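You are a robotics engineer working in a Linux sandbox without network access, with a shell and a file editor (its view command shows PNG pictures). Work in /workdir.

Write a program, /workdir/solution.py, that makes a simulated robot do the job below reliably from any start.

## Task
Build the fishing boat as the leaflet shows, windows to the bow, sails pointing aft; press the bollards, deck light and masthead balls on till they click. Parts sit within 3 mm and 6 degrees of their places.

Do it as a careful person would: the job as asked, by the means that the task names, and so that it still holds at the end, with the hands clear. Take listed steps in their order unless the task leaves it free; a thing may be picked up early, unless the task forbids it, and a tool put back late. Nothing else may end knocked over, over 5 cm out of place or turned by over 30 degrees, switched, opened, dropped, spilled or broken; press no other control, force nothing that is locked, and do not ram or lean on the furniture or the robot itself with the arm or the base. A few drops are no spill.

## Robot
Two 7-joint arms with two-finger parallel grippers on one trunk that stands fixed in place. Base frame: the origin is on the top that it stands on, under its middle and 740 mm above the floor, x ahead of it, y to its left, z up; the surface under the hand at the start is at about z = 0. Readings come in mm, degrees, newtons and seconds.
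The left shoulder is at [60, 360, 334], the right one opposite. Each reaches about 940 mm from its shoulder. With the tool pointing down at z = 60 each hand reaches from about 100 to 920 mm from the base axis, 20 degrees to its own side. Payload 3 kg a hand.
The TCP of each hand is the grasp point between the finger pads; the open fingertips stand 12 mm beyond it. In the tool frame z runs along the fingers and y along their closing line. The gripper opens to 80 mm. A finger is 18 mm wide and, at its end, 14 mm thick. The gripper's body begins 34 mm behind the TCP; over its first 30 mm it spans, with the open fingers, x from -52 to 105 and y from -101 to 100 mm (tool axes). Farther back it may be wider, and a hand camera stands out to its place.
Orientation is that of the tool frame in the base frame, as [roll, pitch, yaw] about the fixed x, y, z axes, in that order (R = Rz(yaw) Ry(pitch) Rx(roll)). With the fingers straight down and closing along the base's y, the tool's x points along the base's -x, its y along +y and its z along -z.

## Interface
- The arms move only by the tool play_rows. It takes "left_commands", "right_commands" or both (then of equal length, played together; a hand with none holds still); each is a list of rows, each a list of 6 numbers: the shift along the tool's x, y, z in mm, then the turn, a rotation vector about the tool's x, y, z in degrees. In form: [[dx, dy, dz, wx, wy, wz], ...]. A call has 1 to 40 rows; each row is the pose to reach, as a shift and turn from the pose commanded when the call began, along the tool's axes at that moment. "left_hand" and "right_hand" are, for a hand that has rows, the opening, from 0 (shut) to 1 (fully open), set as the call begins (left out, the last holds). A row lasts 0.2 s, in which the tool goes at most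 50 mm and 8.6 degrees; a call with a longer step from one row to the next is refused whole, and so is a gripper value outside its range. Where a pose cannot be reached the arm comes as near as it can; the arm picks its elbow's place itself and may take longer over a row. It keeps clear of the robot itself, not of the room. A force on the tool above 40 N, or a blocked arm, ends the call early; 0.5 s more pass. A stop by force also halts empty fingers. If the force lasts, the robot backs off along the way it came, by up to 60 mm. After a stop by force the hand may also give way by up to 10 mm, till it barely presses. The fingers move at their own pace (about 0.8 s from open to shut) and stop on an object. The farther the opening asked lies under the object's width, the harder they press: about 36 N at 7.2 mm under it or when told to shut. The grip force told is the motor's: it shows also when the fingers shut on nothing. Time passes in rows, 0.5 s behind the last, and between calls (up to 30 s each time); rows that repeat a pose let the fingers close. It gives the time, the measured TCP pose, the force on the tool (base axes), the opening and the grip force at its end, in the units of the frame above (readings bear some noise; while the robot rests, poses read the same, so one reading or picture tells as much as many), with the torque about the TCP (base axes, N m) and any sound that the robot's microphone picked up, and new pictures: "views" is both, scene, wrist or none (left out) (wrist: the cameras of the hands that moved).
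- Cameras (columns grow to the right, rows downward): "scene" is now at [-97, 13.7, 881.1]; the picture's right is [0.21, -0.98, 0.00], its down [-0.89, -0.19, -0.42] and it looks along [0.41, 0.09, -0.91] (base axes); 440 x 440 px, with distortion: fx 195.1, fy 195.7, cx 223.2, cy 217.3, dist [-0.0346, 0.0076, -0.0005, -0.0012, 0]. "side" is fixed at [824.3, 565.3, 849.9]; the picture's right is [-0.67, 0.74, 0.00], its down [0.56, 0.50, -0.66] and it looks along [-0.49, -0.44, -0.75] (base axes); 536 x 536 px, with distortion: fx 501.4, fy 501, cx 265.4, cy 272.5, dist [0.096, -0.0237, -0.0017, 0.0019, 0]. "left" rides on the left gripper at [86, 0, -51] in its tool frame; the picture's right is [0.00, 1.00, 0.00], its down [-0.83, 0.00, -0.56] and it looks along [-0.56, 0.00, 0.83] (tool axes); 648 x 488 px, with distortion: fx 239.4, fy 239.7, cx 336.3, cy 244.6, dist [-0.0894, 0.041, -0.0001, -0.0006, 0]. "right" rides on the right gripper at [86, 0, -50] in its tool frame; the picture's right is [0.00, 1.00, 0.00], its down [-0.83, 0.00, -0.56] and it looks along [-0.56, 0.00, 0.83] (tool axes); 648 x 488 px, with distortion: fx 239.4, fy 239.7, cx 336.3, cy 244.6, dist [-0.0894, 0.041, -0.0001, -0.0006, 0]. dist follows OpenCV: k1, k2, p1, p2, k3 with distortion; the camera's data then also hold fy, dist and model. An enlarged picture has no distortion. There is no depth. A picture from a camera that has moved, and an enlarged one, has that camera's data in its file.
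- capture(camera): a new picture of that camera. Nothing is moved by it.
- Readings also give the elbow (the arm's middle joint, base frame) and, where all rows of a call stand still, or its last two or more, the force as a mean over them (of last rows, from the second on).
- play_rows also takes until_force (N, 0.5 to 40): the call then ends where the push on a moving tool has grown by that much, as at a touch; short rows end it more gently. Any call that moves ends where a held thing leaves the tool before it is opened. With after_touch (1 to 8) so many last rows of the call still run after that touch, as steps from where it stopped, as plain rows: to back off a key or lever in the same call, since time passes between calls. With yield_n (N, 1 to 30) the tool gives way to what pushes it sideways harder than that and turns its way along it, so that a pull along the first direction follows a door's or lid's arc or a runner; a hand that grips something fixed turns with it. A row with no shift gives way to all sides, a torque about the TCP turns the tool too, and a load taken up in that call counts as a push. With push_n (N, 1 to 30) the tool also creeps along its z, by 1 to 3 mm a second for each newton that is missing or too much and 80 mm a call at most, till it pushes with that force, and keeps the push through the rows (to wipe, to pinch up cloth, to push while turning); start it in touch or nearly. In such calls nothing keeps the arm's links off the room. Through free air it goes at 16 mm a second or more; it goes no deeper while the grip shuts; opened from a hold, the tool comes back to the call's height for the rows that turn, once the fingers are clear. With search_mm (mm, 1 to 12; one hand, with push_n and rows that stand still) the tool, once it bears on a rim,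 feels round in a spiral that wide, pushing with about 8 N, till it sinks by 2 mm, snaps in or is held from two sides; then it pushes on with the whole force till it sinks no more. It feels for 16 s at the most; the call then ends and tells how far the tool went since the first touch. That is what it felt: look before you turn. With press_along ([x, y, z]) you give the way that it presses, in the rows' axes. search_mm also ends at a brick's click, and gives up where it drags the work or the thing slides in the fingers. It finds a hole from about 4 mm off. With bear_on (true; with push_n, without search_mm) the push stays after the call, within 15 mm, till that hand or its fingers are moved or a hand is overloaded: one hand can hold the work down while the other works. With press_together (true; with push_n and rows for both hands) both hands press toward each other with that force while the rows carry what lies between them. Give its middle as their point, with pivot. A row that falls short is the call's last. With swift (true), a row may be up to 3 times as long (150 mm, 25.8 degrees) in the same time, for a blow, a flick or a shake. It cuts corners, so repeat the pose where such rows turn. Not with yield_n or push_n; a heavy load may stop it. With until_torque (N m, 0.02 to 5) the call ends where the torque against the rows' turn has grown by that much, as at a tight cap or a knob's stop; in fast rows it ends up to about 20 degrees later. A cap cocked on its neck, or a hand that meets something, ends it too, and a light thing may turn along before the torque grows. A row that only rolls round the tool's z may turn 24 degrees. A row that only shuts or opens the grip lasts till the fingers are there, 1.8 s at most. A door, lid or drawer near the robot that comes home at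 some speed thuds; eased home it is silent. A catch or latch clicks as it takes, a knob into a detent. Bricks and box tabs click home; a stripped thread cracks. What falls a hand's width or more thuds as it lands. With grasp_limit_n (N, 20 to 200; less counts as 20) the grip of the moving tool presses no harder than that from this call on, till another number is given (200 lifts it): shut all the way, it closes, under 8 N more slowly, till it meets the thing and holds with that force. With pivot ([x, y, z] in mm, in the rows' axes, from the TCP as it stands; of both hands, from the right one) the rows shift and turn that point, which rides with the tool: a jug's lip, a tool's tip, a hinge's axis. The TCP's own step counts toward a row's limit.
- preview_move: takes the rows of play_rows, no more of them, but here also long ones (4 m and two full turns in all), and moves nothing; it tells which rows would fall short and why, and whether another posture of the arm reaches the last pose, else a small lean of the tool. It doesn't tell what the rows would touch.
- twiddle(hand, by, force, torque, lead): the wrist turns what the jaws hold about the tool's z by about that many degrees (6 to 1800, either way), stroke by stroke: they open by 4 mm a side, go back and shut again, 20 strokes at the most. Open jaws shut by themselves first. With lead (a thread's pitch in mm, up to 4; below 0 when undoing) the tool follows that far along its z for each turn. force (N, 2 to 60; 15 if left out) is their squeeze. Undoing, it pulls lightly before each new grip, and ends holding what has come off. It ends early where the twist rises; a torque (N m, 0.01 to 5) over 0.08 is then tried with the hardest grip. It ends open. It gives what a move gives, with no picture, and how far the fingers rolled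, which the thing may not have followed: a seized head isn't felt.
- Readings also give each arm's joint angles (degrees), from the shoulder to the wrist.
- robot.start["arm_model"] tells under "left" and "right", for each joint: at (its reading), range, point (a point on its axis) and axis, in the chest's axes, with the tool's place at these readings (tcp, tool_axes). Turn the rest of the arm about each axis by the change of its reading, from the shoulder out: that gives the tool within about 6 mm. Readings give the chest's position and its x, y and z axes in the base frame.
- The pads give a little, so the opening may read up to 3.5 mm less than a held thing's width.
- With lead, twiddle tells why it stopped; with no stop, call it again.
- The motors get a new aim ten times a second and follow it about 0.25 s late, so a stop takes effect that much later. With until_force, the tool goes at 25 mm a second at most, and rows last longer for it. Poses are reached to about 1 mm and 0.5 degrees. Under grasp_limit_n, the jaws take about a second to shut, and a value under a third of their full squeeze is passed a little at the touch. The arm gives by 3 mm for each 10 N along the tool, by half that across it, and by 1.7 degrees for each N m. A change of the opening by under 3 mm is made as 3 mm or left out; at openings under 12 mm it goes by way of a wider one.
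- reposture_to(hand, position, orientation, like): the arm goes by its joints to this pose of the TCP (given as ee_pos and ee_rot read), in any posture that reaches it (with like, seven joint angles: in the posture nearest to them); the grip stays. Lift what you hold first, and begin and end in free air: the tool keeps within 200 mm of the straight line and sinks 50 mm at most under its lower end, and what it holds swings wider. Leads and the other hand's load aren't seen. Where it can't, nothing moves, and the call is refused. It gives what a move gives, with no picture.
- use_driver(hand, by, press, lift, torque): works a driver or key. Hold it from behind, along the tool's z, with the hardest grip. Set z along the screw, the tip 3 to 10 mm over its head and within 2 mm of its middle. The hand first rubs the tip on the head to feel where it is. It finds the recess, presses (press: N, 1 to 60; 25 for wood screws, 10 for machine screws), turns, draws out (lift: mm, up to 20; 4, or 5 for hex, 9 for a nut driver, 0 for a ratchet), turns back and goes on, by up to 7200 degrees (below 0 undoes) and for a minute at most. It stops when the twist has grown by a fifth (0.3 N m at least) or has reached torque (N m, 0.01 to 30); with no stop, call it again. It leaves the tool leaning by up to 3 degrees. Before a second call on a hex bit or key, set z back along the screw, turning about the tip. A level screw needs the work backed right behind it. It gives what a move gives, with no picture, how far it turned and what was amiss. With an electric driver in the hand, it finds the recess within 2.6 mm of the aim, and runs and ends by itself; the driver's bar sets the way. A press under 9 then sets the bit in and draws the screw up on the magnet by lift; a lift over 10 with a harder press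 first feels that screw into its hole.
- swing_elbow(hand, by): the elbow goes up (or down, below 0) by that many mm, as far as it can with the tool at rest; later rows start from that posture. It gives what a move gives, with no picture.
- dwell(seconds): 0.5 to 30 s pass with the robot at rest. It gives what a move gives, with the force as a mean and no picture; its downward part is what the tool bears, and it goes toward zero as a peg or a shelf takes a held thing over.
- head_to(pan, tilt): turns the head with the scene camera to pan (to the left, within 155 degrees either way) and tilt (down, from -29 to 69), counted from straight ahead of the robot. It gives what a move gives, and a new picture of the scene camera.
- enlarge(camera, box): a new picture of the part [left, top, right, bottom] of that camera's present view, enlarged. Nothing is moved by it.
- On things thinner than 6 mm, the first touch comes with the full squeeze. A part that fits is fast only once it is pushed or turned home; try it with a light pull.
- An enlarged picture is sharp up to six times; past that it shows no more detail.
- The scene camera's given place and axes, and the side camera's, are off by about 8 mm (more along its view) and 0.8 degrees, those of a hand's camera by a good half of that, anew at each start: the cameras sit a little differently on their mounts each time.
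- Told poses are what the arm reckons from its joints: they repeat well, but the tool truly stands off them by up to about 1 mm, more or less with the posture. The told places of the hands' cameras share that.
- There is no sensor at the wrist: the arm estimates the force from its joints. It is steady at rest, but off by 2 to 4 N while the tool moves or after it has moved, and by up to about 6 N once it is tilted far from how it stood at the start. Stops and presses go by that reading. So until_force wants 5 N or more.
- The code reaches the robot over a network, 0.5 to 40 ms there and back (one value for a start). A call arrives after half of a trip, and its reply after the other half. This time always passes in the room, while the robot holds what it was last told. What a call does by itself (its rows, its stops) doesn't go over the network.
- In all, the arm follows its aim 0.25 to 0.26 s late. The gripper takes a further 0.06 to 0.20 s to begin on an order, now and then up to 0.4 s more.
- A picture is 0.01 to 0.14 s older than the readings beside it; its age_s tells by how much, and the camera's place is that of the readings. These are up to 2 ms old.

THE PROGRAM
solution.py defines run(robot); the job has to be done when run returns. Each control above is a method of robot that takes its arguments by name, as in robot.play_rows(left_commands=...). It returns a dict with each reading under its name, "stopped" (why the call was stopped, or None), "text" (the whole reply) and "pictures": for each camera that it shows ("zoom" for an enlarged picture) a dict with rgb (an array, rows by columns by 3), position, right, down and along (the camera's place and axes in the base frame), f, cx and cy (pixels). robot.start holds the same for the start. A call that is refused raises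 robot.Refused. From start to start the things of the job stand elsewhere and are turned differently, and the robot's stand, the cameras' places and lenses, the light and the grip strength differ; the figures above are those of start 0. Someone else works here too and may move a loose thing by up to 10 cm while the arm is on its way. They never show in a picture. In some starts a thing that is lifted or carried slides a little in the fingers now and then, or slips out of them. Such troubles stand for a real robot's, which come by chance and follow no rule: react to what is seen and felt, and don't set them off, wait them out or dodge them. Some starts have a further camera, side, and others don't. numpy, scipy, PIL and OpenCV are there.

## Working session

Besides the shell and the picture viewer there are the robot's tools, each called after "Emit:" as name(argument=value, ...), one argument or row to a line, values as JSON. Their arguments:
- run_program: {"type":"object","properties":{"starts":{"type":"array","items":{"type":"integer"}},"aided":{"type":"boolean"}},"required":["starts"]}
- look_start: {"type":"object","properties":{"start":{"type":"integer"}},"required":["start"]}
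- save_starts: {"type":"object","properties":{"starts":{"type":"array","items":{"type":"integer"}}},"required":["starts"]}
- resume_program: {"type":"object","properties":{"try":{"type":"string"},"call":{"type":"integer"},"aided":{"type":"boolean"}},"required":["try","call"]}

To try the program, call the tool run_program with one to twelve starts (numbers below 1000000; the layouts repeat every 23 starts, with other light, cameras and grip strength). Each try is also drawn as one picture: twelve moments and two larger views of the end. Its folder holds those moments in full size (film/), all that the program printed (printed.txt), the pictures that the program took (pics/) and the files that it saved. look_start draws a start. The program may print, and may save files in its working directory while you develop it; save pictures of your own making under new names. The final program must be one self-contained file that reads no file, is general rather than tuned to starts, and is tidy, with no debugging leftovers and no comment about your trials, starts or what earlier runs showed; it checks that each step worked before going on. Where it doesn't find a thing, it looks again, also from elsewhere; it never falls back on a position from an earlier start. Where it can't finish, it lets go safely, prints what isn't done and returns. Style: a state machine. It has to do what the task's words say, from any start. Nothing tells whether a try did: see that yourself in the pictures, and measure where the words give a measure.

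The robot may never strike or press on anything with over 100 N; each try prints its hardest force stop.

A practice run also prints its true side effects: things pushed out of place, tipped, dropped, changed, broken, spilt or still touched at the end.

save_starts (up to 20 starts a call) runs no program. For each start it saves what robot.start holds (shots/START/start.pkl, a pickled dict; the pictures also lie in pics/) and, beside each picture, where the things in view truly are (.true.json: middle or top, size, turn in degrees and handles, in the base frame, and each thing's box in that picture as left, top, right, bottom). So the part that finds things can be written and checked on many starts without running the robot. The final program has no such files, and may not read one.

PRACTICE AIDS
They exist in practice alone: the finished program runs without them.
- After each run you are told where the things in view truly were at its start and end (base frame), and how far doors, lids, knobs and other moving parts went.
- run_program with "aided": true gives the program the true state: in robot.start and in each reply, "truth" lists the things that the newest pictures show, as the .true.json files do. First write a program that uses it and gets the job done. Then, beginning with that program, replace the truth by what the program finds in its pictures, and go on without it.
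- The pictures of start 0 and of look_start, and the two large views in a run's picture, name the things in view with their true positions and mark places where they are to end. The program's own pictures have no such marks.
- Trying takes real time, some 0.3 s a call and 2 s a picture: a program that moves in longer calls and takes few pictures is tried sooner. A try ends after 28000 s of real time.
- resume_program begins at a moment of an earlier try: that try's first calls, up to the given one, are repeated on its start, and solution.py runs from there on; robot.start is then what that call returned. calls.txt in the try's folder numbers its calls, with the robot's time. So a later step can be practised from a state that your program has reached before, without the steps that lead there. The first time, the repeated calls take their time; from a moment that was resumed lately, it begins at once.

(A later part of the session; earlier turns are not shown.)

```bash
cd /workdir && cat src/g_plan.py
```

```text
# ---------------------------------------------------------------- choosing hand, grip and postures

APPROACH = 75.0         # a hand comes straight down on a part from this high, and goes up again
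HOVER = 25.0            # a held part waits this high over its peg
HAND_ROOM = 8.0         # what a hand likes to have round it among things
LEEWAY = 2.5            # how much of its margin it gives up where there is no other way
PICK_PLAY, RELEASE_PLAY = 12.0, 7.0     # how much wider than the part the fingers open
PAD_MIDDLE = frame([0, 0, 4])
TILTS = (0, 15, -15, 28, -28, 40, -40, 50, -50, 62, -62, 75, 90)
DETOUR = 15.0           # the cost of having to take a part a second time
HULL_SLIDE, HULL_TURN = 40.0, 20.0      # how far the hull is moved and turned where it shuts a part in
RIM_OPENING = 68.0      # the fingers' opening round the rim of its hold
# A way to take a part: the tool's pose in the base frame, in the part's axes, and there once the fingers have shut.
PICK = np.dtype([("cost", float), ("tool", float, (4, 4)), ("stance", float, (4, 4)), ("grip", float, (4, 4)),
                 ("width", float), ("opening", float), ("lean", float), ("sound", bool)])


@dataclass
class Reach:
    """A tool pose that an arm can take, with the posture from which it comes straight down to it."""

    arm: Arm
    cost: float
    index: int
    pose: np.ndarray
    posture: np.ndarray


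@dataclass
class Targets:
    """Poses in which a part may be let go, with their costs and the heights of the ways down to them."""

    poses: np.ndarray
    costs: np.ndarray
    heights: np.ndarray
    aside: bool = False     # they are on the table, not on the boat

    def raised(self, by):
        return Targets(raised(self.poses, by), self.costs, self.heights, self.aside)


@dataclass
class Transfer:
    """How to take a part from where it is to a target."""

    part: Thing
    targets: Targets
    cost: float
    hold: np.void           # a PICK
    pick: Reach
    place: Reach
    idle: np.ndarray        # the other arm's posture meanwhile


def likenesses(kind):
    """The turns that leave a part looking the same."""
    return np.array([frame(yaw=yaw) for yaw in np.arange(0, 360, kind.period or 15)])


def aligned(kind, pose, like):
    """The pose, turned about its own z as near to `like` as leaves the part looking the same."""
    turn = inverse(pose) @ like
    yaw = math.degrees(math.atan2(turn[1, 0] - turn[0, 1], turn[0, 0] + turn[1, 1]))
    return pose @ frame(yaw=kind.period * round(yaw / kind.period) if kind.period else yaw)


def slant(poses):
    """How far from straight down the fingers point."""
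    return np.degrees(np.arccos(np.clip(-poses[..., 2, 2], -1, 1)))


def awkwardness(arm, q):
    tight = np.maximum(25 - np.minimum(q - arm.low, arm.high - q), 0)
    return (np.sum(tight ** 2, -1) / 200 + np.maximum(60 - q[..., 3], 0) / 6
            + np.abs(q[..., 2]) / 45 + np.abs(q[..., 4]) / 70 + 3 * (np.abs(q[..., 4]) > 90))


def pad_overlaps(grips, reach, heights):
    """Along how many mm of a side's height the pads bear within `reach` of its middle; the grips are in its axes."""
    overlaps = []
    for inwards in (-3, 0, 3) if reach else (0,):
        along = np.clip(grips[:, 0, 3:] + inwards, -reach, reach)
        points = np.stack(np.broadcast_arrays(along, 0, np.arange(*heights, 0.5)), -1) - grips[:, None, :3, 3]
        x, _, z = np.moveaxis(points @ grips[:, :3, :3], -1, 0)
        overlaps.append(0.5 * np.sum((np.abs(x) < 8) & (z > -4.5) & (z < 10.5), 1))
    return np.max(overlaps, 0)


def level_sides(part):
    """The sides across which the fingers can close level: (the part's like pose, side, the tool's yaw)."""
    found, sides = {}, part.kind.sides + part.kind.edgewise * (part.parent is None)
    for turn, side, flip in itertools.product(likenesses(part.kind), sides, (0, 180)):
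        x, y, z = (part.pose @ turn @ side.axes)[:3, 1]
        yaw = math.degrees(math.atan2(-x, y)) + flip
        if abs(z) < 0.15:
            found.setdefault(round(yaw / 5) % 72, (part.pose @ turn, side, yaw))
    return list(found.values())


def picks(kind, like, side, yaw, options, rough=False):
    """The picks by one side of a part, raised where the hand would meet what the part rests on.

    options: rows of (tilt, height, offset, lean, roll, skew, shift). With a lean, the hand comes down aslant; with the
    last three, the fingers push the part into line as they shut. A rough pick may pinch a round part off its middle.
    """
    axes, width, length, heights = side.axes, side.width, side.length, side.heights
    tilt, height, offset, lean, roll, skew, shift = options.T
    none = np.zeros(len(options))
    aims = nudges(np.c_[carry(like @ axes, np.c_[offset, none, height]), none, none, none + yaw])
    tilted = frame(rotation=FINGERS_DOWN) @ nudges(np.outer(tilt, np.eye(6)[4])) @ inverse(PAD_MIDDLE)
    askew = nudges(np.outer(skew, np.eye(6)[5])) @ nudges(np.c_[none, shift, none, roll, none, none])
    opening = width + PICK_PLAY + 2 * np.abs(shift) + np.hypot(roll, skew) * (0.15 + width / 200)
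    found = np.zeros(len(options), PICK)
    found["width"], found["opening"] = width, np.minimum(opening, 80)
    bottoms = hand_centres(aims @ askew @ tilted, found["opening"])[..., 2] - HAND["radius"] - HAND["room"]
    aims = raised(aims, np.maximum(carry(like, kind.shape.corners)[:, 2].min() + 0.6 - bottoms.min(1), 0))
    found["tool"] = aims @ askew @ tilted
    found["stance"], found["grip"] = inverse(like) @ found["tool"], inverse(like) @ aims @ tilted
    higher_pad = raised(aims, (width / 2 + np.abs(shift)) * np.abs(np.radians(roll))) @ tilted
    overlap, pinch = (pad_overlaps(inverse(like @ axes) @ higher_pad, max(length / 2 - 2, reach), heights)
                      for reach in (0, 0.15 * width * rough))
    flaw = np.maximum(side.bite - np.maximum(overlap, pinch), 0) + np.maximum(opening - 84, 0)
    found["sound"], found["lean"] = flaw == 0, lean
    unusual = 0.3 * (axes[1, 1] < 1) if length else 5 * np.sqrt(1 - axes[1, 1])
    spinning = 0 if length else np.maximum(np.abs(skew) - 15, 0)        # a round part may spin out of line instead
    found["cost"] = (np.abs(tilt) / 7 + np.abs(height - np.clip(side.holds[0], *heights)) / 7 + unusual
                     + np.abs(offset) / (3 + length / 6) + np.maximum(9 - overlap, 0) / 1.5 + 10 * flaw
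                     + np.hypot(roll, skew) / 6 + np.abs(shift) / 6 + spinning / 2 + lean)
    return found


def crowding(room, enough=HAND_ROOM):
    """What a lack of room costs."""
    return 0.4 * (enough - room) + 4 * np.maximum(-room, 0)


class Planner:
    """Finds reaches and transfers that keep clear of the world."""

    def __init__(self, world):
        self.world = world

    def rests(self, arm):
        """Postures with the hand drawn up out of the way, the best first."""
        q = np.array([(turn, lean, 0, 105, 0, 75 - lean, -45) for turn in (0, -40, 25, -80, 50)
                      for lean in (-45, -25, -5)], float)
        bulk = arm.bulk[arm.bulk["link"] > 1]
        return q[self.world.room(arm.centres(q, bulk), bulk) > TRAVEL_ROOM - 1]

    def idles(self, arm):
        """A few such postures for the other arm."""
        return self.rests(self.world.other(arm))[::3]

    def parking(self, arm, idle):
        """What it costs to bring the other arm into the posture `idle`."""
        return np.abs(idle - self.world.postures[self.world.other(arm)]).max() / 100

    def hand_room(self, poses, heights, openings, skip=(), enough=HAND_ROOM, lean=0.0):
        """The least room that a hand has as it comes down to each tool pose; it may end right over something."""
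        heights, openings, lean = (np.broadcast_to(value, len(poses)) for value in (heights, openings, lean))
        room = np.full(len(poses), enough)
        for share in np.linspace(0, 1, 1 + math.ceil(heights.max(initial=0) / 13)) ** 1.4:
            alive = np.flatnonzero(room > -LEEWAY)
            centres = hand_centres(raised(poses[alive], share * heights[alive], lean[alive]), openings[alive])
            found = self.world.room(centres, HAND, skip, enough)
            counts = (found < 0) | (share * heights[alive] > 10) | (heights[alive] == 0)
            room[alive] = np.where(counts, np.minimum(room[alive], found), room[alive])
        return room

    def hand_costs(self, poses, heights, openings, skip=(), enough=HAND_ROOM):
        """For each tool pose, what the hand's lack of room costs; infinite if it can't come down to it."""
        room = self.hand_room(poses, heights, openings, skip, enough)
        return np.where(room >= 0, crowding(room, enough), np.inf)

    def reach(self, arm, poses, costs, heights, skip=(), idle=None, near=None, limit=np.inf, lean=0.0):
        """The cheapest of the tool poses to which the arm can come straight down from those heights."""
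        heights, lean = (np.broadcast_to(value, len(poses)) for value in (heights, lean))
        usable = np.flatnonzero(costs < limit)
        index, q = arm.postures(poses[usable])
        index = usable[index]
        near = self.world.postures[arm] if near is None else near
        cost = costs[index] + awkwardness(arm, q) + np.abs(q - near).max(1) / 120
        order = np.flatnonzero((cost < limit) & (arm.slack(q) > 5))
        order = order[np.argsort(cost[order])]
        order = np.r_[order[:24], order[24::1 + len(order) // 600]]
        for some in np.split(order, range(24, len(order), 150)) if len(order) else ():
            at, room = q[some], self.world.arm_room(arm, q[some], arm.bulk, skip, idle)
            for share in np.linspace(0, 1, 1 + math.ceil(heights.max() / 30))[1:]:
                some, at, room = some[room > -LEEWAY], at[room > -LEEWAY], room[room > -LEEWAY]
                if len(some):
                    ahead = arm.follow(at, raised(poses, share * heights, lean)[index[some]])
                    smooth = (np.abs(ahead - at).max(1) < 16) & (arm.slack(ahead) > 4)
                    at = np.where(smooth[:, None], ahead, at)
                    room = np.minimum(room, np.where(smooth, self.world.arm_room(arm, at, arm.bulk, skip, idle), -99))
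            total = np.where((room > -LEEWAY) & self.world.untried(arm, at, 20),
                             cost[some] + 0.4 * crowding(room, TRAVEL_ROOM), np.inf)
            if np.isfinite(total).any():
                best = total.argmin()
                return Reach(arm, total[best], index[some[best]], poses[index[some[best]]], at[best])
        return None

    def viewpoint(self, arm, point, distance, slants=(10, 25, 40), skip=(), side=None, idle=None):
        """A reach from which the hand's camera has the point in free view; `side` is the way to look from."""
        sight = CAMERA_MOUNT[:3, 3] + distance * CAMERA_MOUNT[:3, :3] @ unit([0, -0.1, 1])
        options = grid(np.array(slants, float), np.arange(0.0, 360, 20))
        poses = np.array([tool_pose(point, yaw, 28 - aslant) @ frame(-sight) for aslant, yaw in options])
        eyes = (poses @ CAMERA_MOUNT)[:, :3, 3]
        costs = np.abs(options[:, 0] - slants[0]) / 15 + 2.5 * self.hand_costs(poses, 0, 80, enough=TRAVEL_ROOM)
        if side is not None:
            costs += 4 * (1 - unit((eyes - point)[:, :2]) @ unit(side))
        screens = self.world.screens(skip)
        costs += [10 * screened(eye, np.array([point], float), screens, 6)[0] for eye in eyes]
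        return self.reach(arm, poses, costs, 0, idle=idle)

    def prod(self, arm, part, idle):
        """A reach that puts the shut fingertips on top of a part."""
        top = carry(part.pose, part.shape.high * UP) + 3 * UP
        options = grid([0.0, 10.0, -10.0], np.arange(0.0, 360, 15))
        poses = np.array([tool_pose(top, yaw, tilt) @ frame([0, 0, -FINGERTIP]) for tilt, yaw in options])
        costs = np.abs(options[:, 0]) / 4 + self.hand_costs(poses, APPROACH, 0, [part])
        return self.reach(arm, poses, costs, APPROACH, [part], idle)

    def rim_grip(self, arm, idle):
        """A reach that puts the fingers round the rim of the hull's hold."""
        options = grid(span(24, 8), [0.0, 180.0])
        poses = self.world.hull.pose @ [tool_pose([HOLD + x, 0, DECK + FINGERTIP + 2], yaw) for x, yaw in options]
        costs = np.abs(options[:, 0] + 16) / 16 + self.hand_costs(poses, APPROACH, RIM_OPENING)
        return self.reach(arm, poses, costs, APPROACH, idle=idle)

    def seats(self, step):
        """The targets on the boat for a step. A sail may first go on its mast turned, to be taken anew from there."""
        turns = likenesses(step.kind)
        detours = np.zeros(len(turns))
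        if step.kind.swivels and self.world.parts[step].parent is not self.world.hull:
            turns, detours = [frame(yaw=yaw) for yaw in (0, 50, -50, 100, -100, 150, -150)], [0, *[DETOUR] * 6]
        early = np.repeat(np.array(step.early, float), len(turns))
        poses = np.tile(self.world.hull.pose @ frame(step.seat) @ turns, (len(step.early), 1, 1))
        return Targets(raised(poses, early), early / 12 + np.tile(detours, len(step.early)),
                       np.maximum(step.slide + HOVER - early, 50))

    def free_spots(self, part, bare):
        """The targets on the table, out of the bare points, that leave the most room to take the part again."""
        world = self.world
        bare = bare[world.on_table(bare, 90) & (bare[:, 0] > 120)]
        away = np.linalg.norm(bare[:, :2] - part.pose[:2, 3], axis=1)
        low = world.clearance(bare + 10 * UP, part.shape.radius + 50, [part]) - part.shape.radius
        worth = low + 0.5 * world.clearance(bare + 100 * UP, 150, [part]) - away / 30
        for arm in world.arms:
            worth -= np.maximum(np.abs(np.linalg.norm((bare - arm.shoulder)[:, :2], axis=1) - 500) - 200, 0) / 8
        worth[(low < 12) | (away < 30)] = -np.inf
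        rests = [rest @ turn for rest, _ in part.kind.rests if lean_of(rest) < 112
                 for turn in (np.eye(4), frame(yaw=180))[:1 + (lean_of(rest) > 45 and part.kind.period < 360)]]
        poses, costs, most = [], [], worth.max(initial=-np.inf)
        while np.isfinite(worth).any() and len(costs) < 5 * 12 * len(rests):
            spot = bare[worth.argmax()]
            for rest, yaw in itertools.product(rests, range(0, 360, 30)):
                poses.append(frame(spot, yaw) @ rest)
                costs.append((most - worth.max()) / 5 + lean_of(rest) / 8)
            worth[np.linalg.norm(bare - spot, axis=1) < 110] = -np.inf
        return Targets(np.reshape(poses, (-1, 4, 4)), np.array(costs), np.full(len(costs), APPROACH), aside=True)

    def placing(self, arm, part, hold, targets, idle=None, near=None, limit=np.inf):
        """The best reach that puts the held part on one of the targets."""
        poses = targets.poses @ hold["grip"]
        costs = np.where((slant(poses) > 95) | (np.abs(poses[:, 2, 1]) > 0.3), np.inf, targets.costs)
        some = costs < limit
        costs[some] += self.hand_costs(poses[some], targets.heights[some], hold["width"] + RELEASE_PLAY, [part])
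        some = costs < limit
        costs[some] += np.where(self.hand_room(poses[some], 0, hold["width"], [part]) < -0.5, np.inf, 0)
        return self.reach(arm, poses, costs, targets.heights, [part], idle, near, limit)

    def lift(self, part):
        """How far a part has to be lifted to come free."""
        fitted = [step for step, own in self.world.parts.items() if own is part and part.parent is self.world.hull]
        return max([APPROACH, *(step.slide + HOVER for step in fitted)])

    def square_picks(self, part):
        """The picks that hold a part squarely, in groups of one grip."""
        found = np.concatenate([
            picks(part.kind, like, side, yaw, grid(TILTS, side.holds, span(0.3 * side.length - 4, 8), *[[0]] * 4))
            for like, side, yaw in level_sides(part)] or [np.zeros(0, PICK)])
        found = found[found["sound"]]
        found["cost"] += self.hand_costs(found["tool"], self.lift(part), found["opening"])
        found = found[np.isfinite(found["cost"])]
        grips = np.unique(found["grip"].round(1) + 0.0, axis=0, return_inverse=True)[1].ravel()
        return [found[grips == k] for k in np.unique(grips)]

    def rough_picks(self, part):
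        """Picks that are good enough to set a part aside, in groups; they are bred from random ones."""
        random, found = np.random.default_rng(0), [np.zeros(0, PICK)]
        sides = level_sides(part)
        for like, side, yaw in sides:
            length, (low, high) = side.length, side.heights
            bounds = np.array([(-36, low - 5, -length / 2 - 9, 0, -16, -42, -28),
                               (66, high + 8, length / 2 + 9, 1.4, 16, 42, 28)])
            parents = max(12, 200 // len(sides))
            options = random.uniform(*bounds, (30 * parents, 7))
            options[:, 3] *= random.random(len(options))
            options[:, 4:] *= random.random((len(options), 3)) < 0.5
            for scatter in 0.08 * 0.85 ** np.arange(12):
                tried = picks(part.kind, like, side, yaw, options, rough=True)
                room = self.hand_room(tried["tool"], APPROACH, tried["opening"], lean=tried["lean"])
                tried["cost"] += crowding(room)
                found.append(tried[tried["sound"] & (room > -LEEWAY)])
                options = np.repeat(options[np.argsort(tried["cost"])[:parents]], 10, 0)
                change = random.normal(0, scatter, options.shape) * (random.random(options.shape) < 0.5)
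                options = np.clip(options + change * np.ptp(bounds, axis=0), *bounds)
        found = np.concatenate(found)
        found = found[np.argsort(found["cost"])]
        found = found[np.sort(np.unique(np.round(7 * found["tool"][:, :3, :3]) + 0.0, axis=0, return_index=True)[1])]
        return [found[k:k + 30] for k in range(0, len(found), 30)]

    def transfer(self, part, targets, groups=None):
        """The cheapest way to bring the part to one of the targets, or None."""
        best = None
        groups = sorted(self.square_picks(part) if groups is None else groups, key=lambda group: group["cost"].min())
        rests = {arm: self.idles(arm) for arm in self.world.arms}
        for choice, group, arm in itertools.product(range(4), groups, self.world.arms):
            if choice >= len(rests[arm]) or (choice and best and best.cost < 16):
                continue
            idle = rests[arm][choice]
            base = 2 * choice + self.parking(arm, idle)
            spare = (best.cost if best else np.inf) - base
            if spare < group["cost"].min() + 2:
                continue
            pick = self.reach(arm, group["tool"], group["cost"], self.lift(part), [part], idle, limit=spare - 1,
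                              lean=group["lean"])
            if pick:
                hold = group[pick.index].copy()
                place = self.placing(arm, part, hold, targets, idle, pick.posture, spare - pick.cost)
                if place and pick.cost + place.cost < spare:
                    best = Transfer(part, targets, base + pick.cost + place.cost, hold, pick, place, idle)
        return best

    def fitting(self, step):
        """The cheapest transfer that puts a step's part on the boat, in its place or fit to be set straight."""
        part, targets, hull = self.world.parts[step], self.seats(step), self.world.hull
        while True:
            transfer = self.transfer(part, targets)
            if transfer is None or targets.costs[transfer.place.index] < DETOUR:
                return transfer
            turned = targets.poses[transfer.place.index]
            with self.world.supposing({part: (turned, hull)}):
                if self.fitting(step):
                    return transfer
            targets.costs[targets.poses[:, :3, 0] @ turned[:3, 0] > 0.99] = np.inf

    def ahead(self, todo, step):
        """The world as it will be when that step's turn has come."""
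        hull = self.world.hull
        return self.world.supposing({self.world.parts[earlier]: (hull.pose @ frame(earlier.seat), hull)
                                     for earlier in todo[:todo.index(step)]})

    def staging(self, todo, step, bare):
        """A transfer that sets a step's part down where it can be taken to its seat when its turn comes."""
        part = self.world.parts[step]
        groups, targets = self.rough_picks(part), self.free_spots(part, bare)
        for _ in range(8):
            transfer = self.transfer(part, targets, groups)
            if transfer is None:
                return None
            rest = targets.poses[transfer.place.index]
            with self.ahead(todo, step), self.world.supposing({part: (rest, None)}):
                if self.fitting(step):
                    return transfer
            near = np.linalg.norm(targets.poses[:, :3, 3] - rest[:3, 3], axis=1) < 60
            alike = np.abs(targets.poses[:, :3, :3] - rest[:3, :3])[..., 2 * (not part.kind.period)].max(1) < 0.7
            targets.costs[near] += np.where(alike[near], np.inf, 2)
        return None

    def cost_aside(self, part, bare):
        transfer = self.transfer(part, self.free_spots(part, bare), self.rough_picks(part))
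        return transfer.cost if transfer else np.inf

    def boxed_in(self, todo, step, bare):
        """Whether a step's part will be out of the hands' reach, or much harder to take, when its turn comes."""
        part = self.world.parts[step]
        with self.ahead(todo, step):
            if self.fitting(step):
                return False
            later = self.cost_aside(part, bare)
        return later == np.inf or self.cost_aside(part, bare) < later - 3

    def alone(self, part):
        """The world without the other parts."""
        return self.world.supposing({other: (frame(-1000 * UP), None)
                                     for other in self.world.parts.values() if other is not part})

    def stuck(self, todo, step, bare):
        """Whether a step can't be done even by setting its part aside while no other part is in the way."""
        with self.ahead(todo, step):
            if self.fitting(step):
                return False
        with self.alone(self.world.parts[step]):
            return not self.staging(todo, step, bare)

    def better_berth(self, todo, part, bare):
        """A pose near by for the hull in which it leaves most room round a part, and no step is stuck; or None."""
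        world, hull, skin = self.world, self.world.hull, HULL.shape.surface(8)
        found = []
        for shift, turn in itertools.product(circle(HULL_SLIDE, 0, count=12), (0, HULL_TURN, -HULL_TURN)):
            way = [shifted(hull.pose, share * shift) @ frame(yaw=share * turn) for share in (0.5, 1)]
            if all(world.clearance(carry(pose, skin), 10, world.riders(hull)).min() > 8 for pose in way):
                with self.alone(part), world.supposing({hull: (way[-1], None)}):
                    found.append((self.cost_aside(part, bare) + abs(turn) / 20, way[-1]))
        for cost, pose in sorted(found, key=lambda option: option[0])[:6]:
            with world.supposing({hull: (pose, None)}):
                if cost < np.inf and not any(self.stuck(todo, step, bare) for step in todo):
                    return pose
        return None
```

```bash
cd /workdir && grep -n "def seat" -A14 src/f_world.py; sed -n '/^def search/,$p' src/c_vision.py; grep -n "_field" -B2 -A22 src/c_vision.py | sed -n 1,70p
```

```text
84:    def seat(self, step):
85-        """Where a step's part is to sit: on the hull, or on the part that carries it."""
86-        if step.on is None:
87-            return self.hull.pose @ frame(step.seat)
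88-        return self.parts[step.on].pose @ frame(np.subtract(step.seat, step.on.seat))
89-
90-    def other(self, arm):
91-        return self.arms[1 - self.arms.index(arm)]
92-
93-    def on_table(self, points, inset=0.0):
94-        return np.all((points[..., :2] > self.table[0] + inset) & (points[..., :2] < self.table[1] - inset), -1)
95-
96-    def screens(self, skip=()):
97-        """The things as (shape, pose)."""
98-        return [(thing.shape, thing.pose) for thing in self.things([self.head, *skip])]
def search(view, shape, poses, shifts, odds=1.0):
    """The pose, out of `poses` each moved by each of `shifts`, whose edges match the picture best.

    odds: by how much to weigh the match of each pose (rows) and shift (columns).
    """
    scores, to_camera = np.zeros((len(poses), len(shifts))), inverse(view.pose)
    for k, pose in enumerate(poses):
        sight = Sight(view, shape, to_camera @ pose, 400)
        if len(sight.points) >= 10:
            probes = view.pixels(carry(to_camera @ pose, sight.points)[:, None] + shifts @ to_camera[:3, :3].T)
            strength = view.contrast(probes, sight.normals, 2.0)
            scores[k] = (strength / (strength + 3 * FAINT_EDGE)).sum(0) / (len(sight.points) + 10)
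    best, shift = np.unravel_index(np.argmax((scores + 1e-6) * odds), scores.shape)
    return shifted(poses[best], shifts[shift]) if scores.any() else poses[len(poses) // 2]


def fit(pairs, relatives, spread, widths=(8, 5, 3, 2, 2), start=None):
    """Adjusts parameters until shapes lie on the pictures' edges.

    pairs: (view, shape); relatives(x): each shape's pose in its camera's axes; spread: how far from zero each
    parameter is expected. Returns the parameters and the share of edge points that were found in place.
    """
    spread = np.asarray(spread, float)
    x = np.zeros(len(spread)) if start is None else np.array(start, float)
    share = 0.0
    for width in widths:
        sights = [Sight(view, shape, relative) for (view, shape), relative in zip(pairs, relatives(x))]
        used = [k for k, sight in enumerate(sights) if len(sight.points)]
        if sum(len(sight.points) for sight in sights) < 12:
            return x, 0.0
        offset, clear = (np.concatenate(c) for c in zip(*(sights[k].edges(width) for k in used)))

        def moved(y):
            poses = relatives(y)
            return np.concatenate([np.sum((sights[k].at(poses[k]) - sights[k].pixels) * sights[k].normals, 1)
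                                   for k in used])

        slope = np.stack([moved(x + step) / 0.01 for step in 0.01 * np.eye(len(x))], 1)
        change = np.zeros(len(x))
        for _ in range(5):
            miss = offset - slope @ change
            weight = 0.05 * clear / (1 + (miss / (0.4 * width)) ** 2) ** 2
            change = np.linalg.solve((slope.T * weight) @ slope + np.diag(spread ** -2),
                                     (slope.T * weight) @ offset - x / spread ** 2)
        x = x + change
        share = float(np.mean((np.abs(offset - slope @ change) < 1.3) * clear))
    return x, share


def refine(views, shape, pose, spread, widths=(8, 5, 3, 2, 2), about=(0, 0, 0)):
    """Fits a shape's pose to the views; spread: shift along, and turn about, the base axes at `about`."""
    pivot = frame(carry(pose, about))

    def moved(x):
        return pivot @ nudge(x) @ inverse(pivot) @ pose

    x, share = fit([(view, shape) for view in views],
                   lambda y: [inverse(view.pose) @ moved(y) for view in views],
                   np.maximum(spread, 1e-3), widths)
    return moved(x), share
```

```bash
cd /workdir && sed -n '1,/^def search/p' src/c_vision.py; cat dev/m8.py; sed -n 1,60p dev/replay.py
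```

```text
# ---------------------------------------------------------------- fitting shapes to pictures

FAINT_EDGE = 0.02
TABLE_GREEN = np.array([108.0, 126.0, 100.0])
# Ranges of hue (degrees), saturation and brightness, in a picture balanced so that the table has the colour above.
PALETTE = {
    "table": [(58, 142, 0.08, 0.37, 0.12, 0.8)],
    "red": [(345, 11, 0.45, 1, 0.12, 1)],
    "orange": [(11, 29, 0.55, 1, 0.12, 1)],
    "gold": [(31, 60, 0.5, 1, 0.1, 1)],
    "wood": [(12, 50, 0.25, 1, 0.08, 1)],
    "moss": [(106, 145, 0.3, 1, 0.06, 0.55)],
    "green": [(112, 145, 0.42, 1, 0.1, 1)],
    "teal": [(150, 195, 0.35, 1, 0.06, 1)],
    "blue": [(200, 250, 0.4, 1, 0.08, 1)],
    "white": [(160, 58, 0, 0.36, 0.3, 1), (0, 359.9, 0, 0.08, 0.3, 1)],
    "black": [(0, 359.9, 0, 1, 0, 0.11), (160, 58, 0, 0.3, 0, 0.38), (0, 359.9, 0, 0.1, 0, 0.38)],
}


class View:
    """One picture with its camera. `told` is the camera's pose as reported, `pose` as calibrated."""

    def __init__(self, picture, correction=np.eye(4)):
        self.rgb = np.ascontiguousarray(picture["rgb"])
        self.size = np.array(self.rgb.shape[1::-1])
        axes = np.array([picture["right"], picture["down"], picture["along"]], float).T
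        self.told = frame(picture["position"], rotation=Rotation.from_matrix(axes).as_matrix())
        self.pose = self.told @ correction
        self.focal = np.array([picture["f"], picture.get("fy", picture["f"])], float)
        self.centre = np.array([picture["cx"], picture["cy"]], float) - 0.5
        self.dist = np.array(picture.get("dist", np.zeros(5)), float)
        self.robot = []         # (shape, pose) of the robot's own parts, which hide things
        self.screens = []       # the same for the things that may stand in front of a shape being fitted
        self.tool = None        # the pose of the hand that carries the camera
        self.green = TABLE_GREEN
        self._hsv, self._masks, self._tensors = None, {}, {}

    def balance(self, green):
        """Takes the picture's colour cast from the table, whose colour in it is about `green`."""
        some = self.rgb[::3, ::3].reshape(-1, 3)
        alike = some[np.ptp(np.log((some + 1.0) / green), axis=1) < 0.1]
        self.green = np.median(alike, 0) if len(alike) > 0.1 * len(some) else green
        even = cv2.GaussianBlur(self.rgb, (0, 0), 0.7) * (TABLE_GREEN / self.green / 255)
        self._hsv, self._masks = cv2.cvtColor(even.astype(np.float32), cv2.COLOR_RGB2HSV), {}
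        return self

    def mask(self, *colours):
        """Which pixels have one of these colours."""
        hue, saturation, brightness = self._hsv[..., 0], self._hsv[..., 1], np.minimum(self._hsv[..., 2], 1)
        for colour in set(colours) - set(self._masks):
            self._masks[colour] = np.any([
                ((hue - first) % 360 <= (last - first) % 360) & (saturation >= pale) & (saturation <= rich)
                & (brightness >= dark) & (brightness <= light)
                for first, last, pale, rich, dark, light in PALETTE[colour]], 0)
        return np.any([self._masks[colour] for colour in colours], 0)

    @property
    def eye(self):
        return self.pose[:3, 3]

    def pixels(self, points):
        """Pixels of points given in the camera's axes."""
        flat = points[..., :2] / np.maximum(points[..., 2:], 1e-3)
        return flat * self._bulge(flat) * self.focal + self.centre

    def _bulge(self, flat):
        r2 = np.minimum(np.sum(flat ** 2, -1, keepdims=True), 5.0)
        return 1 + r2 * (self.dist[0] + r2 * (self.dist[1] + r2 * self.dist[4]))

    def project(self, points):
        """Pixels of points given in the base frame."""
        return self.pixels(carry(inverse(self.pose), points))

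    def rays(self, pixels):
        """Base-frame directions of pixels."""
        seen = flat = (np.asarray(pixels, float) - self.centre) / self.focal
        for _ in range(8):
            flat = seen / self._bulge(flat)
        return np.concatenate([flat, np.ones_like(flat[..., :1])], -1) @ self.pose[:3, :3].T

    def ground(self, pixels, z=0.0):
        """Where the rays through the pixels come down to the height z; far away where they don't."""
        rays = self.rays(pixels)
        return self.eye + rays * (z - self.eye[2]) / np.minimum(rays[..., 2:], -1e-3)

    def within(self, pixels, border=0):
        return np.all((pixels >= border) & (pixels <= self.size - 1 - border), -1)

    def frames(self, points, border=0):
        """Which base-frame points lie in the picture."""
        return self.within(self.project(points), border) & ((points - self.eye) @ self.pose[:3, 2] > 20)

    def shows(self, points, screens=(), margin=0.0):
        """Which base-frame points lie in the picture, hidden neither by the robot nor by those screens."""
        shown = self.frames(points, 3)
        shown[shown] = ~screened(self.eye, points[shown], [*self.robot, *screens], margin)
        return shown

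    def sample(self, image, points):
        """An image's values at base-frame points; a point outside the picture gets that of the border."""
        pixels = np.clip(self.project(points).round(), 0, self.size - 1).astype(int)
        return image[pixels[..., 1], pixels[..., 0]]

    def contrast(self, pixels, normals, blur):
        """How sharply the colour changes across the given lines, less how much it changes along them."""
        if blur not in self._tensors:
            tones = cv2.GaussianBlur(np.log(self.rgb.astype(np.float32) + 40), (0, 0), blur)
            gx, gy = (cv2.Sobel(tones, cv2.CV_32F, *d, scale=blur / 8) for d in ((1, 0), (0, 1)))
            self._tensors[blur] = np.dstack([(gx * gx).sum(2), (gx * gy).sum(2), (gy * gy).sum(2)])
        t = cv2.remap(self._tensors[blur], pixels.astype(np.float32), None, cv2.INTER_LINEAR)
        nx, ny = normals[:, :1], normals[:, 1:]
        across = t[..., 0] * nx * nx + 2 * t[..., 1] * nx * ny + t[..., 2] * ny * ny
        return np.sqrt(np.maximum(across - 2 * (t[..., 0] + t[..., 2] - across), 0))


class Sight:
    """The visible edge points of a shape in one view. `relative` is the shape's pose in the camera's axes."""

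    def __init__(self, view, shape, relative, limit=1200):
        eye = inverse(relative)[:3, 3]
        chosen = shape.outline(eye)
        seen = carry(relative, shape.points[chosen])
        chosen = chosen[(seen[:, 2] > 20) & view.within(view.pixels(seen), 4)]
        chosen = chosen[::1 + len(chosen) // limit]
        chosen = chosen[~shape.hides(eye, shape.points[chosen])]
        placed = carry(view.pose @ relative, shape.points[chosen])
        self.view = view
        self.chosen = chosen[~screened(view.eye, placed, view.robot + view.screens, 0.4)]
        self.points = shape.points[self.chosen]
        self.pixels = self.at(relative)
        along = unit(view.pixels(carry(relative, self.points + 0.1 * shape.tangents[self.chosen])) - self.pixels)
        self.normals = along[:, ::-1] * [1, -1]

    def at(self, relative):
        return self.view.pixels(carry(relative, self.points))

    def edges(self, width):
        """For each point: how far along its normal the best edge lies, and how clear that edge is (0 to 1)."""
        offsets = span(width + 1, 0.5)
        probes = self.pixels[:, None] + offsets[:, None] * self.normals[:, None]
        strength = self.view.contrast(probes, self.normals, 1.0)
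        left, mid, right = strength[:, :-2], strength[:, 1:-1], strength[:, 2:]
        clear = mid ** 2 / (mid ** 2 + FAINT_EDGE ** 2) * ((mid > left) & (mid >= right))
        best = np.argmax(clear * np.sqrt(np.sqrt(mid)) * np.exp(-(offsets[1:-1] / width) ** 2), 1)
        left, mid, right, clear = (a[np.arange(len(best)), best] for a in (left, mid, right, clear))
        between = np.clip(0.25 * (left - right) / np.minimum(left - 2 * mid + right, -1e-9), -0.5, 0.5)
        return offsets[1:-1][best] + between, clear


def sweep(view, shape, colours, poses, reach, allowed=None):
    """Slides each pose over the table to where its silhouette has the colours and its surroundings have not.

    allowed(points) tells which points count. Returns (score, pose) for each, the best first; 1 is a perfect match.
    """
    cell = min(shape.radius / 22, (shape.high - shape.low).min() / 6)
    middle = carry(poses[0], shape.middle)

    def cast(points):
        """Along the rays to the level of the middle, in cells from it."""
        rays = points.reshape(-1, 3) - view.eye
        return (view.eye + rays * (middle[2] - view.eye[2]) / np.minimum(rays[:, 2:], -1) - middle)[:, :2] / cell

    half = min(int(max(np.abs(cast(carry(pose, shape.corners))).max() for pose in poses)) + 6, 120)
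    far = math.ceil(reach / cell)
    steps = span(half + far, 1) * cell
    points = middle + grid(steps, steps, [0.0])
    coloured = view.sample(view.mask(*colours), points) & (allowed(points) if allowed else True)
    coloured[coloured] = view.shows(points[coloured], view.screens)
    image = coloured.reshape(len(steps), -1)
    found = []
    for pose in poses:
        inside = np.zeros((2 * half + 1, 2 * half + 1), np.uint8)
        for rings in shape.solids:
            corners = np.round(8 * (cast(carry(pose, rings))[:, ::-1] + half)).astype(np.int32)
            cv2.fillConvexPoly(inside, cv2.convexHull(corners), 1, shift=3)
        around = cv2.dilate(inside, cv2.getStructuringElement(cv2.MORPH_ELLIPSE, (9, 9))) - inside
        template = inside / max(inside.sum(), 1) - around / max(around.sum(), 1)
        scores = cv2.matchTemplate(image.astype(np.float32), template.astype(np.float32), cv2.TM_CCORR)
        best = np.array(np.unravel_index(scores.argmax(), scores.shape))
        found.append((float(scores.max()), shifted(pose, [*((best - far) * cell), 0])))
    return sorted(found, key=lambda match: -match[0])


def nearness(shifts, rate):
    """Odds for a search that fall with the length of each shift."""
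    return 1 / (1 + rate * np.linalg.norm(shifts, axis=1))


def search(view, shape, poses, shifts, odds=1.0):
exec(open('/workdir/dev/p2.py').read().split("def routes")[0])
for n in A[1:]:
    b=load(n); W=b.world; P=b.planner; step=next(s for s in STEPS if A[0] in s.name); part=W.parts[step]
    _print(n,'rack',pp(W.rack.pose),'table',W.table.ravel(),[(c.shape.low,c.shape.high) for c in W.clutter])
    with P.ahead(b.todo,step):
        found = np.concatenate([picks(part.kind, like, side, yaw, grid(TILTS, side.holds, span(0.3 * side.length - 4, 8), *[[0]] * 4)) for like, side, yaw in level_sides(part)])
        found=found[found['sound']]
        r=np.min([W.room(hand_centres(raised(found['tool'],h),found['opening']),HAND) for h in np.linspace(0,P.lift(part),20)],0)
        for k in np.argsort(-r)[:5]:
            T=found['tool'][k]; best=[]
            for h in np.linspace(0,P.lift(part),20):
                c=hand_centres(raised(T,h)[None],found['opening'][k:k+1])[0]
                q=np.array([W.room(c[None,j:j+1],HAND[j:j+1])[0] for j in range(len(HAND))]); j=q.argmin(); best.append((q[j].round(1),round(h),HAND['at'][j].tolist(),c[j].round().tolist()))
            _print('  slant %.0f'%slant(T),T[:3,3],T[:3,0].round(2).tolist(),*min(best))
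        _print(len(P.square_picks(part)),tr(P.fitting(step))[:200])
import sys,pickle,glob
sys.path.insert(0,'/workdir')
import build, cv2
from mont import mont
exec(compile(build.text(['/workdir/dev/tail.py']),'/workdir/dev/_all.py','exec')); open('/workdir/dev/_all.py','w').write(build.text(['/workdir/dev/tail.py']))
exec('def draw'+open('/workdir/dev/lib.py').read().split('def draw')[1])
def rundir(n):
    a,b=(str(n).split('_')+['*'])[:2]
    return glob.glob(f'/workdir/runs/{int(a):03d}_start{b}')[0]
@functools.cache
def picmap(n):
    files=sorted((f for f in glob.glob(rundir(n)+'/pics/*.png')),key=lambda f:int(f.split('/')[-1].split('_')[0]))
    first=[f for f in files if f.split('/')[-1].startswith('000_')]; files=[f for f in files if f not in first]
    ks=[c[0] for c in calls_of(n)[1:] if isinstance(c[3],dict) and c[3]['pictures']]
    return dict(zip(ks[::-1],files[::-1])) if len(files)>=len(ks) else dict(zip(ks,files))
def calls_of(n):
    f=open(rundir(n)+'/calls.pkl','rb'); out=[]
    while True:
        try: out.append(pickle.load(f))
        except EOFError: return out
def first_pic(n,c):
    import os
    f=f'{rundir(n)}/pics/000_{c}.png'
    return f if os.path.exists(f) else f'/workdir/shots/{int(rundir(n).split("start")[-1])%23}/pics/000_{c if c!="side" else "scene"}.png'
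def with_pics(n,k,r):
    r=dict(r); r['pictures']={c:dict(p,rgb=cv2.imread(picmap(n)[k] if k else first_pic(n,c))[:,:,::-1].copy()) for c,p in r['pictures'].items()}; return r
class End(BaseException): pass
class Fake:
    offline=1
    class Refused(Exception): pass
    def __init__(s,n,upto=10**9):
        s.run=n; s.c=calls_of(n); s.i=0; s.start=with_pics(n,0,s.c[0][3]); s.upto=upto
    def __getattr__(s,name):
        def call(**k):
            s.i+=1
            if s.i>=len(s.c) or s.c[s.i][0]>s.upto: raise End('end of record')
            n,nm,kk,r=s.c[s.i]
            if nm!=name: raise End(f'diverged at {n}: {name} instead of {nm}')
            if isinstance(r,str): raise s.Refused(r)
            return with_pics(s.run,n,r)
        return call
def replay(n,upto=10**9):
    try: run(Fake(n,upto))
    except End as e: print(e)
    return B
if __name__=='__main__': replay(sys.argv[1],*map(int,sys.argv[2:]))
```

```bash
cd /workdir && cat > /tmp/e1.py <<'EOF'
import sys; sys.path.insert(0,'dev'); from ed import *
sub('c_vision.py','''        if len(sight.points) >= 10:
            probes = view.pixels(carry(to_camera @ pose, sight.points)[:, None] + shifts @ to_camera[:3, :3].T)
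            strength = view.contrast(probes, sight.normals, 2.0)
            scores[k] = (strength / (strength + 3 * FAINT_EDGE)).sum(0) / (len(sight.points) + 10)
''','''        points = carry(to_camera @ pose, sight.points)[:, None]
        for some in np.array_split(np.arange(len(shifts)), 1 + len(shifts) // 600) if len(points) >= 10 else ():
            strength = view.contrast(view.pixels(points + shifts[some] @ to_camera[:3, :3].T), sight.normals, 2.0)
            scores[k, some] = (strength / (strength + 3 * FAINT_EDGE)).sum(0) / (len(points) + 10)
''')
sub('h_hand.py','''    def dive(self, lean=0.0):''','''    def grope(self, goal, step, force):
        """Glides till it arrives or gets no farther, since a light force also shows now and then in free air."""
        for _ in range(4):
            start = self.pose
            if self.glide(goal, step, until_force=force) or gap(start, self.pose) < 2:
                break

    def dive(self, lean=0.0):''')
sub('j_builder.py','''            hand.glide(shifted(hand.pose, carry(part.pose, top + 5 * UP) - carry(hand.pose, tip)), 5, until_force=7)
''','''            hand.grope(shifted(hand.pose, carry(part.pose, top + 5 * UP) - carry(hand.pose, tip)), 5, 8)
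''')
sub('j_builder.py','''        hand.glide(shifted(hand.pose, -hand.pose[2, 3] * UP), 3, until_force=8)
''','''        hand.grope(shifted(hand.pose, -hand.pose[2, 3] * UP), 3, 8)
''')
sub('i_scout.py','''        if step.racked:
            poses = [leaning''','''        if step.racked or kind is BALL:
            poses = [leaning''')
sub('i_scout.py','''    """How a mast or a sail, which stands about at that pose, leans in its play."""''','''    """How a mast, or what it carries, leans in its play; it stands about at that pose."""''')
sub('i_scout.py','''            part, homes = world.parts[step], [(world.hull.pose @ frame(step.seat), world.hull)]''','''            part, homes = world.parts[step], [(world.seat(step), world.hull)]''')
sub('f_world.py','''        if step.on is None:
            return self.hull.pose''','''        if step.on is None or self.parts[step.on].parent is not self.hull:
            return self.hull.pose''')
EOF
python3 /tmp/e1.py; cat > dev/n3.py <<'EOF'
import sys,resource; sys.argv=['x']; exec(open('/workdir/dev/replay.py').read().split("if __name__")[0])
import io,contextlib
with contextlib.redirect_stdout(io.StringIO()):
    for upto in (30,):
        replay('34_68',upto)
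_print(resource.getrusage(resource.RUSAGE_SELF).ru_maxrss/1e3)
EOF
time python3 dev/n3.py | tail -3; sed -n 1,200p dev/tail.py | cut -c1-200 | head -120
```

```text
313.668

# ======== development harness
import pickle, time, traceback, json, sys
np.set_printoptions(precision=1,suppress=True,linewidth=220)
OPT=dict(stop=None)
_print=print
LOG=None
def print(*a,**k):
    if LOG is None: _print(*a,**k)
    else: _print(*a,file=LOG); LOG.flush()
NOTES=[]
class Rec:
    def __init__(s,robot):
        s._r=robot; s.Refused=robot.Refused; s.start=robot.start; s.n=0; s.t=robot.start['time']; s.truth=robot.start.get('truth')
        s.f=open('calls.pkl','wb') if not hasattr(type(robot),'offline') else None
        s._dump('start',{},robot.start)
    def _dump(s,name,k,r):
        if s.f is None: return
        if isinstance(r,dict):
            r=dict(r); r['pictures']={c:{a:b for a,b in p.items() if a!='rgb'} for c,p in r.get('pictures',{}).items()}
        pickle.dump((s.n,name,k,r),s.f); s.f.flush()
    def __getattr__(s,name):
        fn=getattr(s._r,name)
        def call(**k):
            s.n+=1
            try: r=fn(**k)
            except s.Refused as e:
                s._dump(name,k,str(e)); print(f'   [{s.n}] REFUSED',name,e); raise
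            s._dump(name,k,r); s.t=r.get('time',s.t)
            if r.get('truth'): s.truth=r['truth']
            if name=='play_rows':
                h='left' if 'left_commands' in k else 'right'
                o={a:b for a,b in k.items() if not a.endswith('commands')}; rows=k[h+'_commands']
                extra=[l for l in r['text'].split('\n') if not l.startswith(('left_','right_','time','chest','head pan','left joints','right joints','stops so far'))]
                print(f'   [{s.n}] {h[0]} rows{len(rows)}',np.array(rows[-1]),' '.join(f'{a}={np.round(b,2)}' for a,b in o.items()),'->',r[h+'_ee_pos'],'F',r[h+'_ft_force'],'w',r[h+'_grip_width'],r[h+
            elif r.get('stopped'): print(f'   [{s.n}] STOPPED',name,r['stopped'])
            return r
        return call
REC=None
def say(*a): print(f'[{REC.n}]',*a)
def pp(P): return 'None' if P is None else '(%.2f %.2f %.2f | yaw %.1f lean %.1f)'%(*P[:3,3],yaw_of(P),lean_of(P))
def kname(k):
    return next((s.name for s in STEPS if s.kind is k),None) or {id(HULL):'hull',id(RACK):'rack',id(LEAFLET):'leaflet'}.get(id(k),'?')
def spy(owner,name,show):
    fn=owner[name] if isinstance(owner,dict) else getattr(owner,name)
    def w(*a,**k):
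        t0=time.process_time(); r=fn(*a,**k); m=show(r,*a,**k)
        if m: say(f'  {name}:',m,'%.1fs'%(time.process_time()-t0))
        return r
    if isinstance(owner,dict): owner[name]=w
    else: setattr(owner,name,w)
G=globals()
def sg(r): return f'{kname(r.kind)} {pp(r.pose)} cover {r.cover:.2f} share {r.share:.2f}'
spy(G,'examine',lambda r,*a,**k:sg(r) if r.cover>0 else None)
spy(G,'ringed',lambda r,*a:f'{r:.2f}')
spy(G,'settle',lambda r,*a,**k:sg(r) if r.kind in(HULL,RACK,LEAFLET) else None)
spy(G,'calibrate',lambda r,h,*a:f'{h.name} {pp(r)} corr {np.round(h.correction[:3,3],2).tolist()} {np.round(spin_of(h.correction),2).tolist()} mount {np.round(h.mount[:3,3],2).tolist()}')
spy(Router,'find',lambda r,s:f'{s.arm.name} '+('NONE' if r is None else f'{len(r)} legs p{s.patience:.1f} to {np.round(s.ends[1])} tcp {np.round(s.tools[1][:3,3])}'))
def find_route(*a): return Router(*a).find()
spy(Scout,'track',lambda r,s,v,t:None if r is None else f'{kname(t.kind)} {r} {pp(t.pose)}')
spy(Scout,'identify',lambda r,s,h,p,rad:f'{p} r{rad:.0f} '+('' if r else 'STRANGER'))
spy(Scout,'next_target',lambda r,s,*a:f'{r} missing {[k.name for k,p in s.world.parts.items() if p.pose is None]}')
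def tr(r):
    if r is None: return 'NONE'
    g=r.hold['grip']; return f'{"ASIDE "+kname(r.part.kind)+" " if r.targets.aside else ""}{r.pick.arm.name} cost {r.cost:.1f} (pick {r.pick.cost:.1f} place {r.place.cost:.1f}) w{r.hold["width"]:.0f}/
spy(Planner,'transfer',lambda r,*a,**k:tr(r))
_tri=Scout.triangulate
def _t(views,part,pose):
    r=_tri(views,part,pose); say('  triangulate:',len(views),pp(r),'' if r is None else np.round((inverse(views[-1].tool)@r)[:3,3],2).tolist()); return r
Scout.triangulate=staticmethod(_t)
spy(Hand,'creep',lambda r,h,q:f'{r} q {np.round(h.world.postures[h.arm])} for {np.round(q)}')
spy(Scout,'find_again',lambda r,s,h,p:pp(p.pose))
_mg=Scout.measure_grip
FITS=[]; _fit=fit
def fit(*a,**k):
    r=_fit(*a,**k); FITS.append(r[1]); del FITS[:-2]; return r
def _m(s,h,**k):
    g=h.grip; t0=time.process_time(); r=_mg(s,h,**k); P=h.load.pose; Q=h.pose@inverse(g); pads=(h.pose@PAD_MIDDLE)[:3,3]; y=h.pose[:3,1]; x=unit(np.cross(y,UP)); A=np.c_[x,y,np.cross(x,y)]
    d=P@inverse(Q); G['MG']=six=np.r_[(carry(d,pads)-pads)@A,spin_of(d)@A]
    say('  measure_grip:',np.round(six,1).tolist(),'share',' '.join('%.2f'%f for f in FITS[-2:]),'part',pp(P),'%.1fs'%(time.process_time()-t0)); return r
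Scout.measure_grip=_m
spy(Scout,'measure_seat',lambda r,s,*a:f'{pp(r)} hull {pp(s.world.hull.pose)}')
spy(Scout,'measure_fitted',lambda r,s,h,st,*a:f'{len(h)} cover {r.cover:.2f} share {r.share:.2f} off {np.round(s.world.parts[st].local[:3,3]-st.seat,2).tolist()} {np.round(spin_of(s.world.parts[st].lo
def snapshot(b):
    W=b.world; names={id(p):s.name for s,p in W.parts.items()}; names.update({id(W.hull):'hull',id(W.rack):'rack',id(W.leaflet):'leaflet'})
    L=lambda P:None if P is None else np.asarray(P).tolist()
    return dict(things={names[id(t)]:(L(t.local),names.get(id(t.parent))) for t in [W.hull,W.rack,W.leaflet,*W.parts.values()]},table=L(W.table),clutter=[L(c.shape.solids[0]) for c in W.clutter],
        hands={h.name:dict(correction=L(h.correction),mount=L(h.mount),green=L(h.green),q=L(W.postures[h.arm]),grip=L(h.grip),load=names.get(id(h.load))) for h in b.hands.values()},strangers=[(L(p),fl
        done=[s.name for s in STEPS if s not in getattr(b,'todo',STEPS)],call=REC.n)
def restore(W,d):
    by={s.name:p for s,p in W.parts.items()}; by.update(hull=W.hull,rack=W.rack,leaflet=W.leaflet)
    for n,(P,par) in d['things'].items(): by[n].local=None if P is None else np.array(P); by[n].parent=by.get(par)
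    W.table=np.array(d['table']); W.clutter=[fixture([np.array(c)]) for c in d['clutter']]; W.unknown=0.0
    return by
EV=None
def state_of(b):
    W=b.world; d=snapshot(b); d.pop('bare'); d['open']={a.name:W.openings[a] for a in W.arms}; d['hand']=b.hand and b.hand.name; d['step']=b.step.name if b.todo else None
    d['tumbled']=[kname(k) for k in b.scout.tumbled]
    if b.transfer: d['planned']=b.transfer.hold['grip'].copy(); d['part']=next(s.name for s,p in W.parts.items() if p is b.transfer.part)
    return d
_look=Hand.look
def look(h,*a,**k):
    v=_look(h,*a,**k); v.call=REC.n
    if EV: pickle.dump(dict(what='look',by=h.name,state=G.get('STATE'),green=v.green,caller=[f.name for f in traceback.extract_stack(limit=6)],**state_of(B)),EV); EV.flush()
    return v
Hand.look=look
def watch_states():
    for st in State:
        if st is State.DONE: continue
        def make(name,fn):
            def w(b):
                step=b.step.name if getattr(b,'todo',None) else ''
                say('==',name,step,'t=%.0f'%REC.t); G['STATE']=name
                if name=='plan' and REC.f:
                    open('snaps.jsonl','a').write(json.dumps(snapshot(b))+'\n')
                    if not getattr(b,'shown',0):
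                        b.shown=1
                        for s,p in b.world.parts.items(): print('     ',s.name,pp(p.pose))
                        print('      table',b.world.table.ravel(),'clutter',[(c.shape.low,c.shape.high) for c in b.world.clutter])
                if OPT['stop'] and OPT['stop'](name,step): return State.DONE
real	0m18.284s
user	0m19.270s
sys	0m0.396s
```

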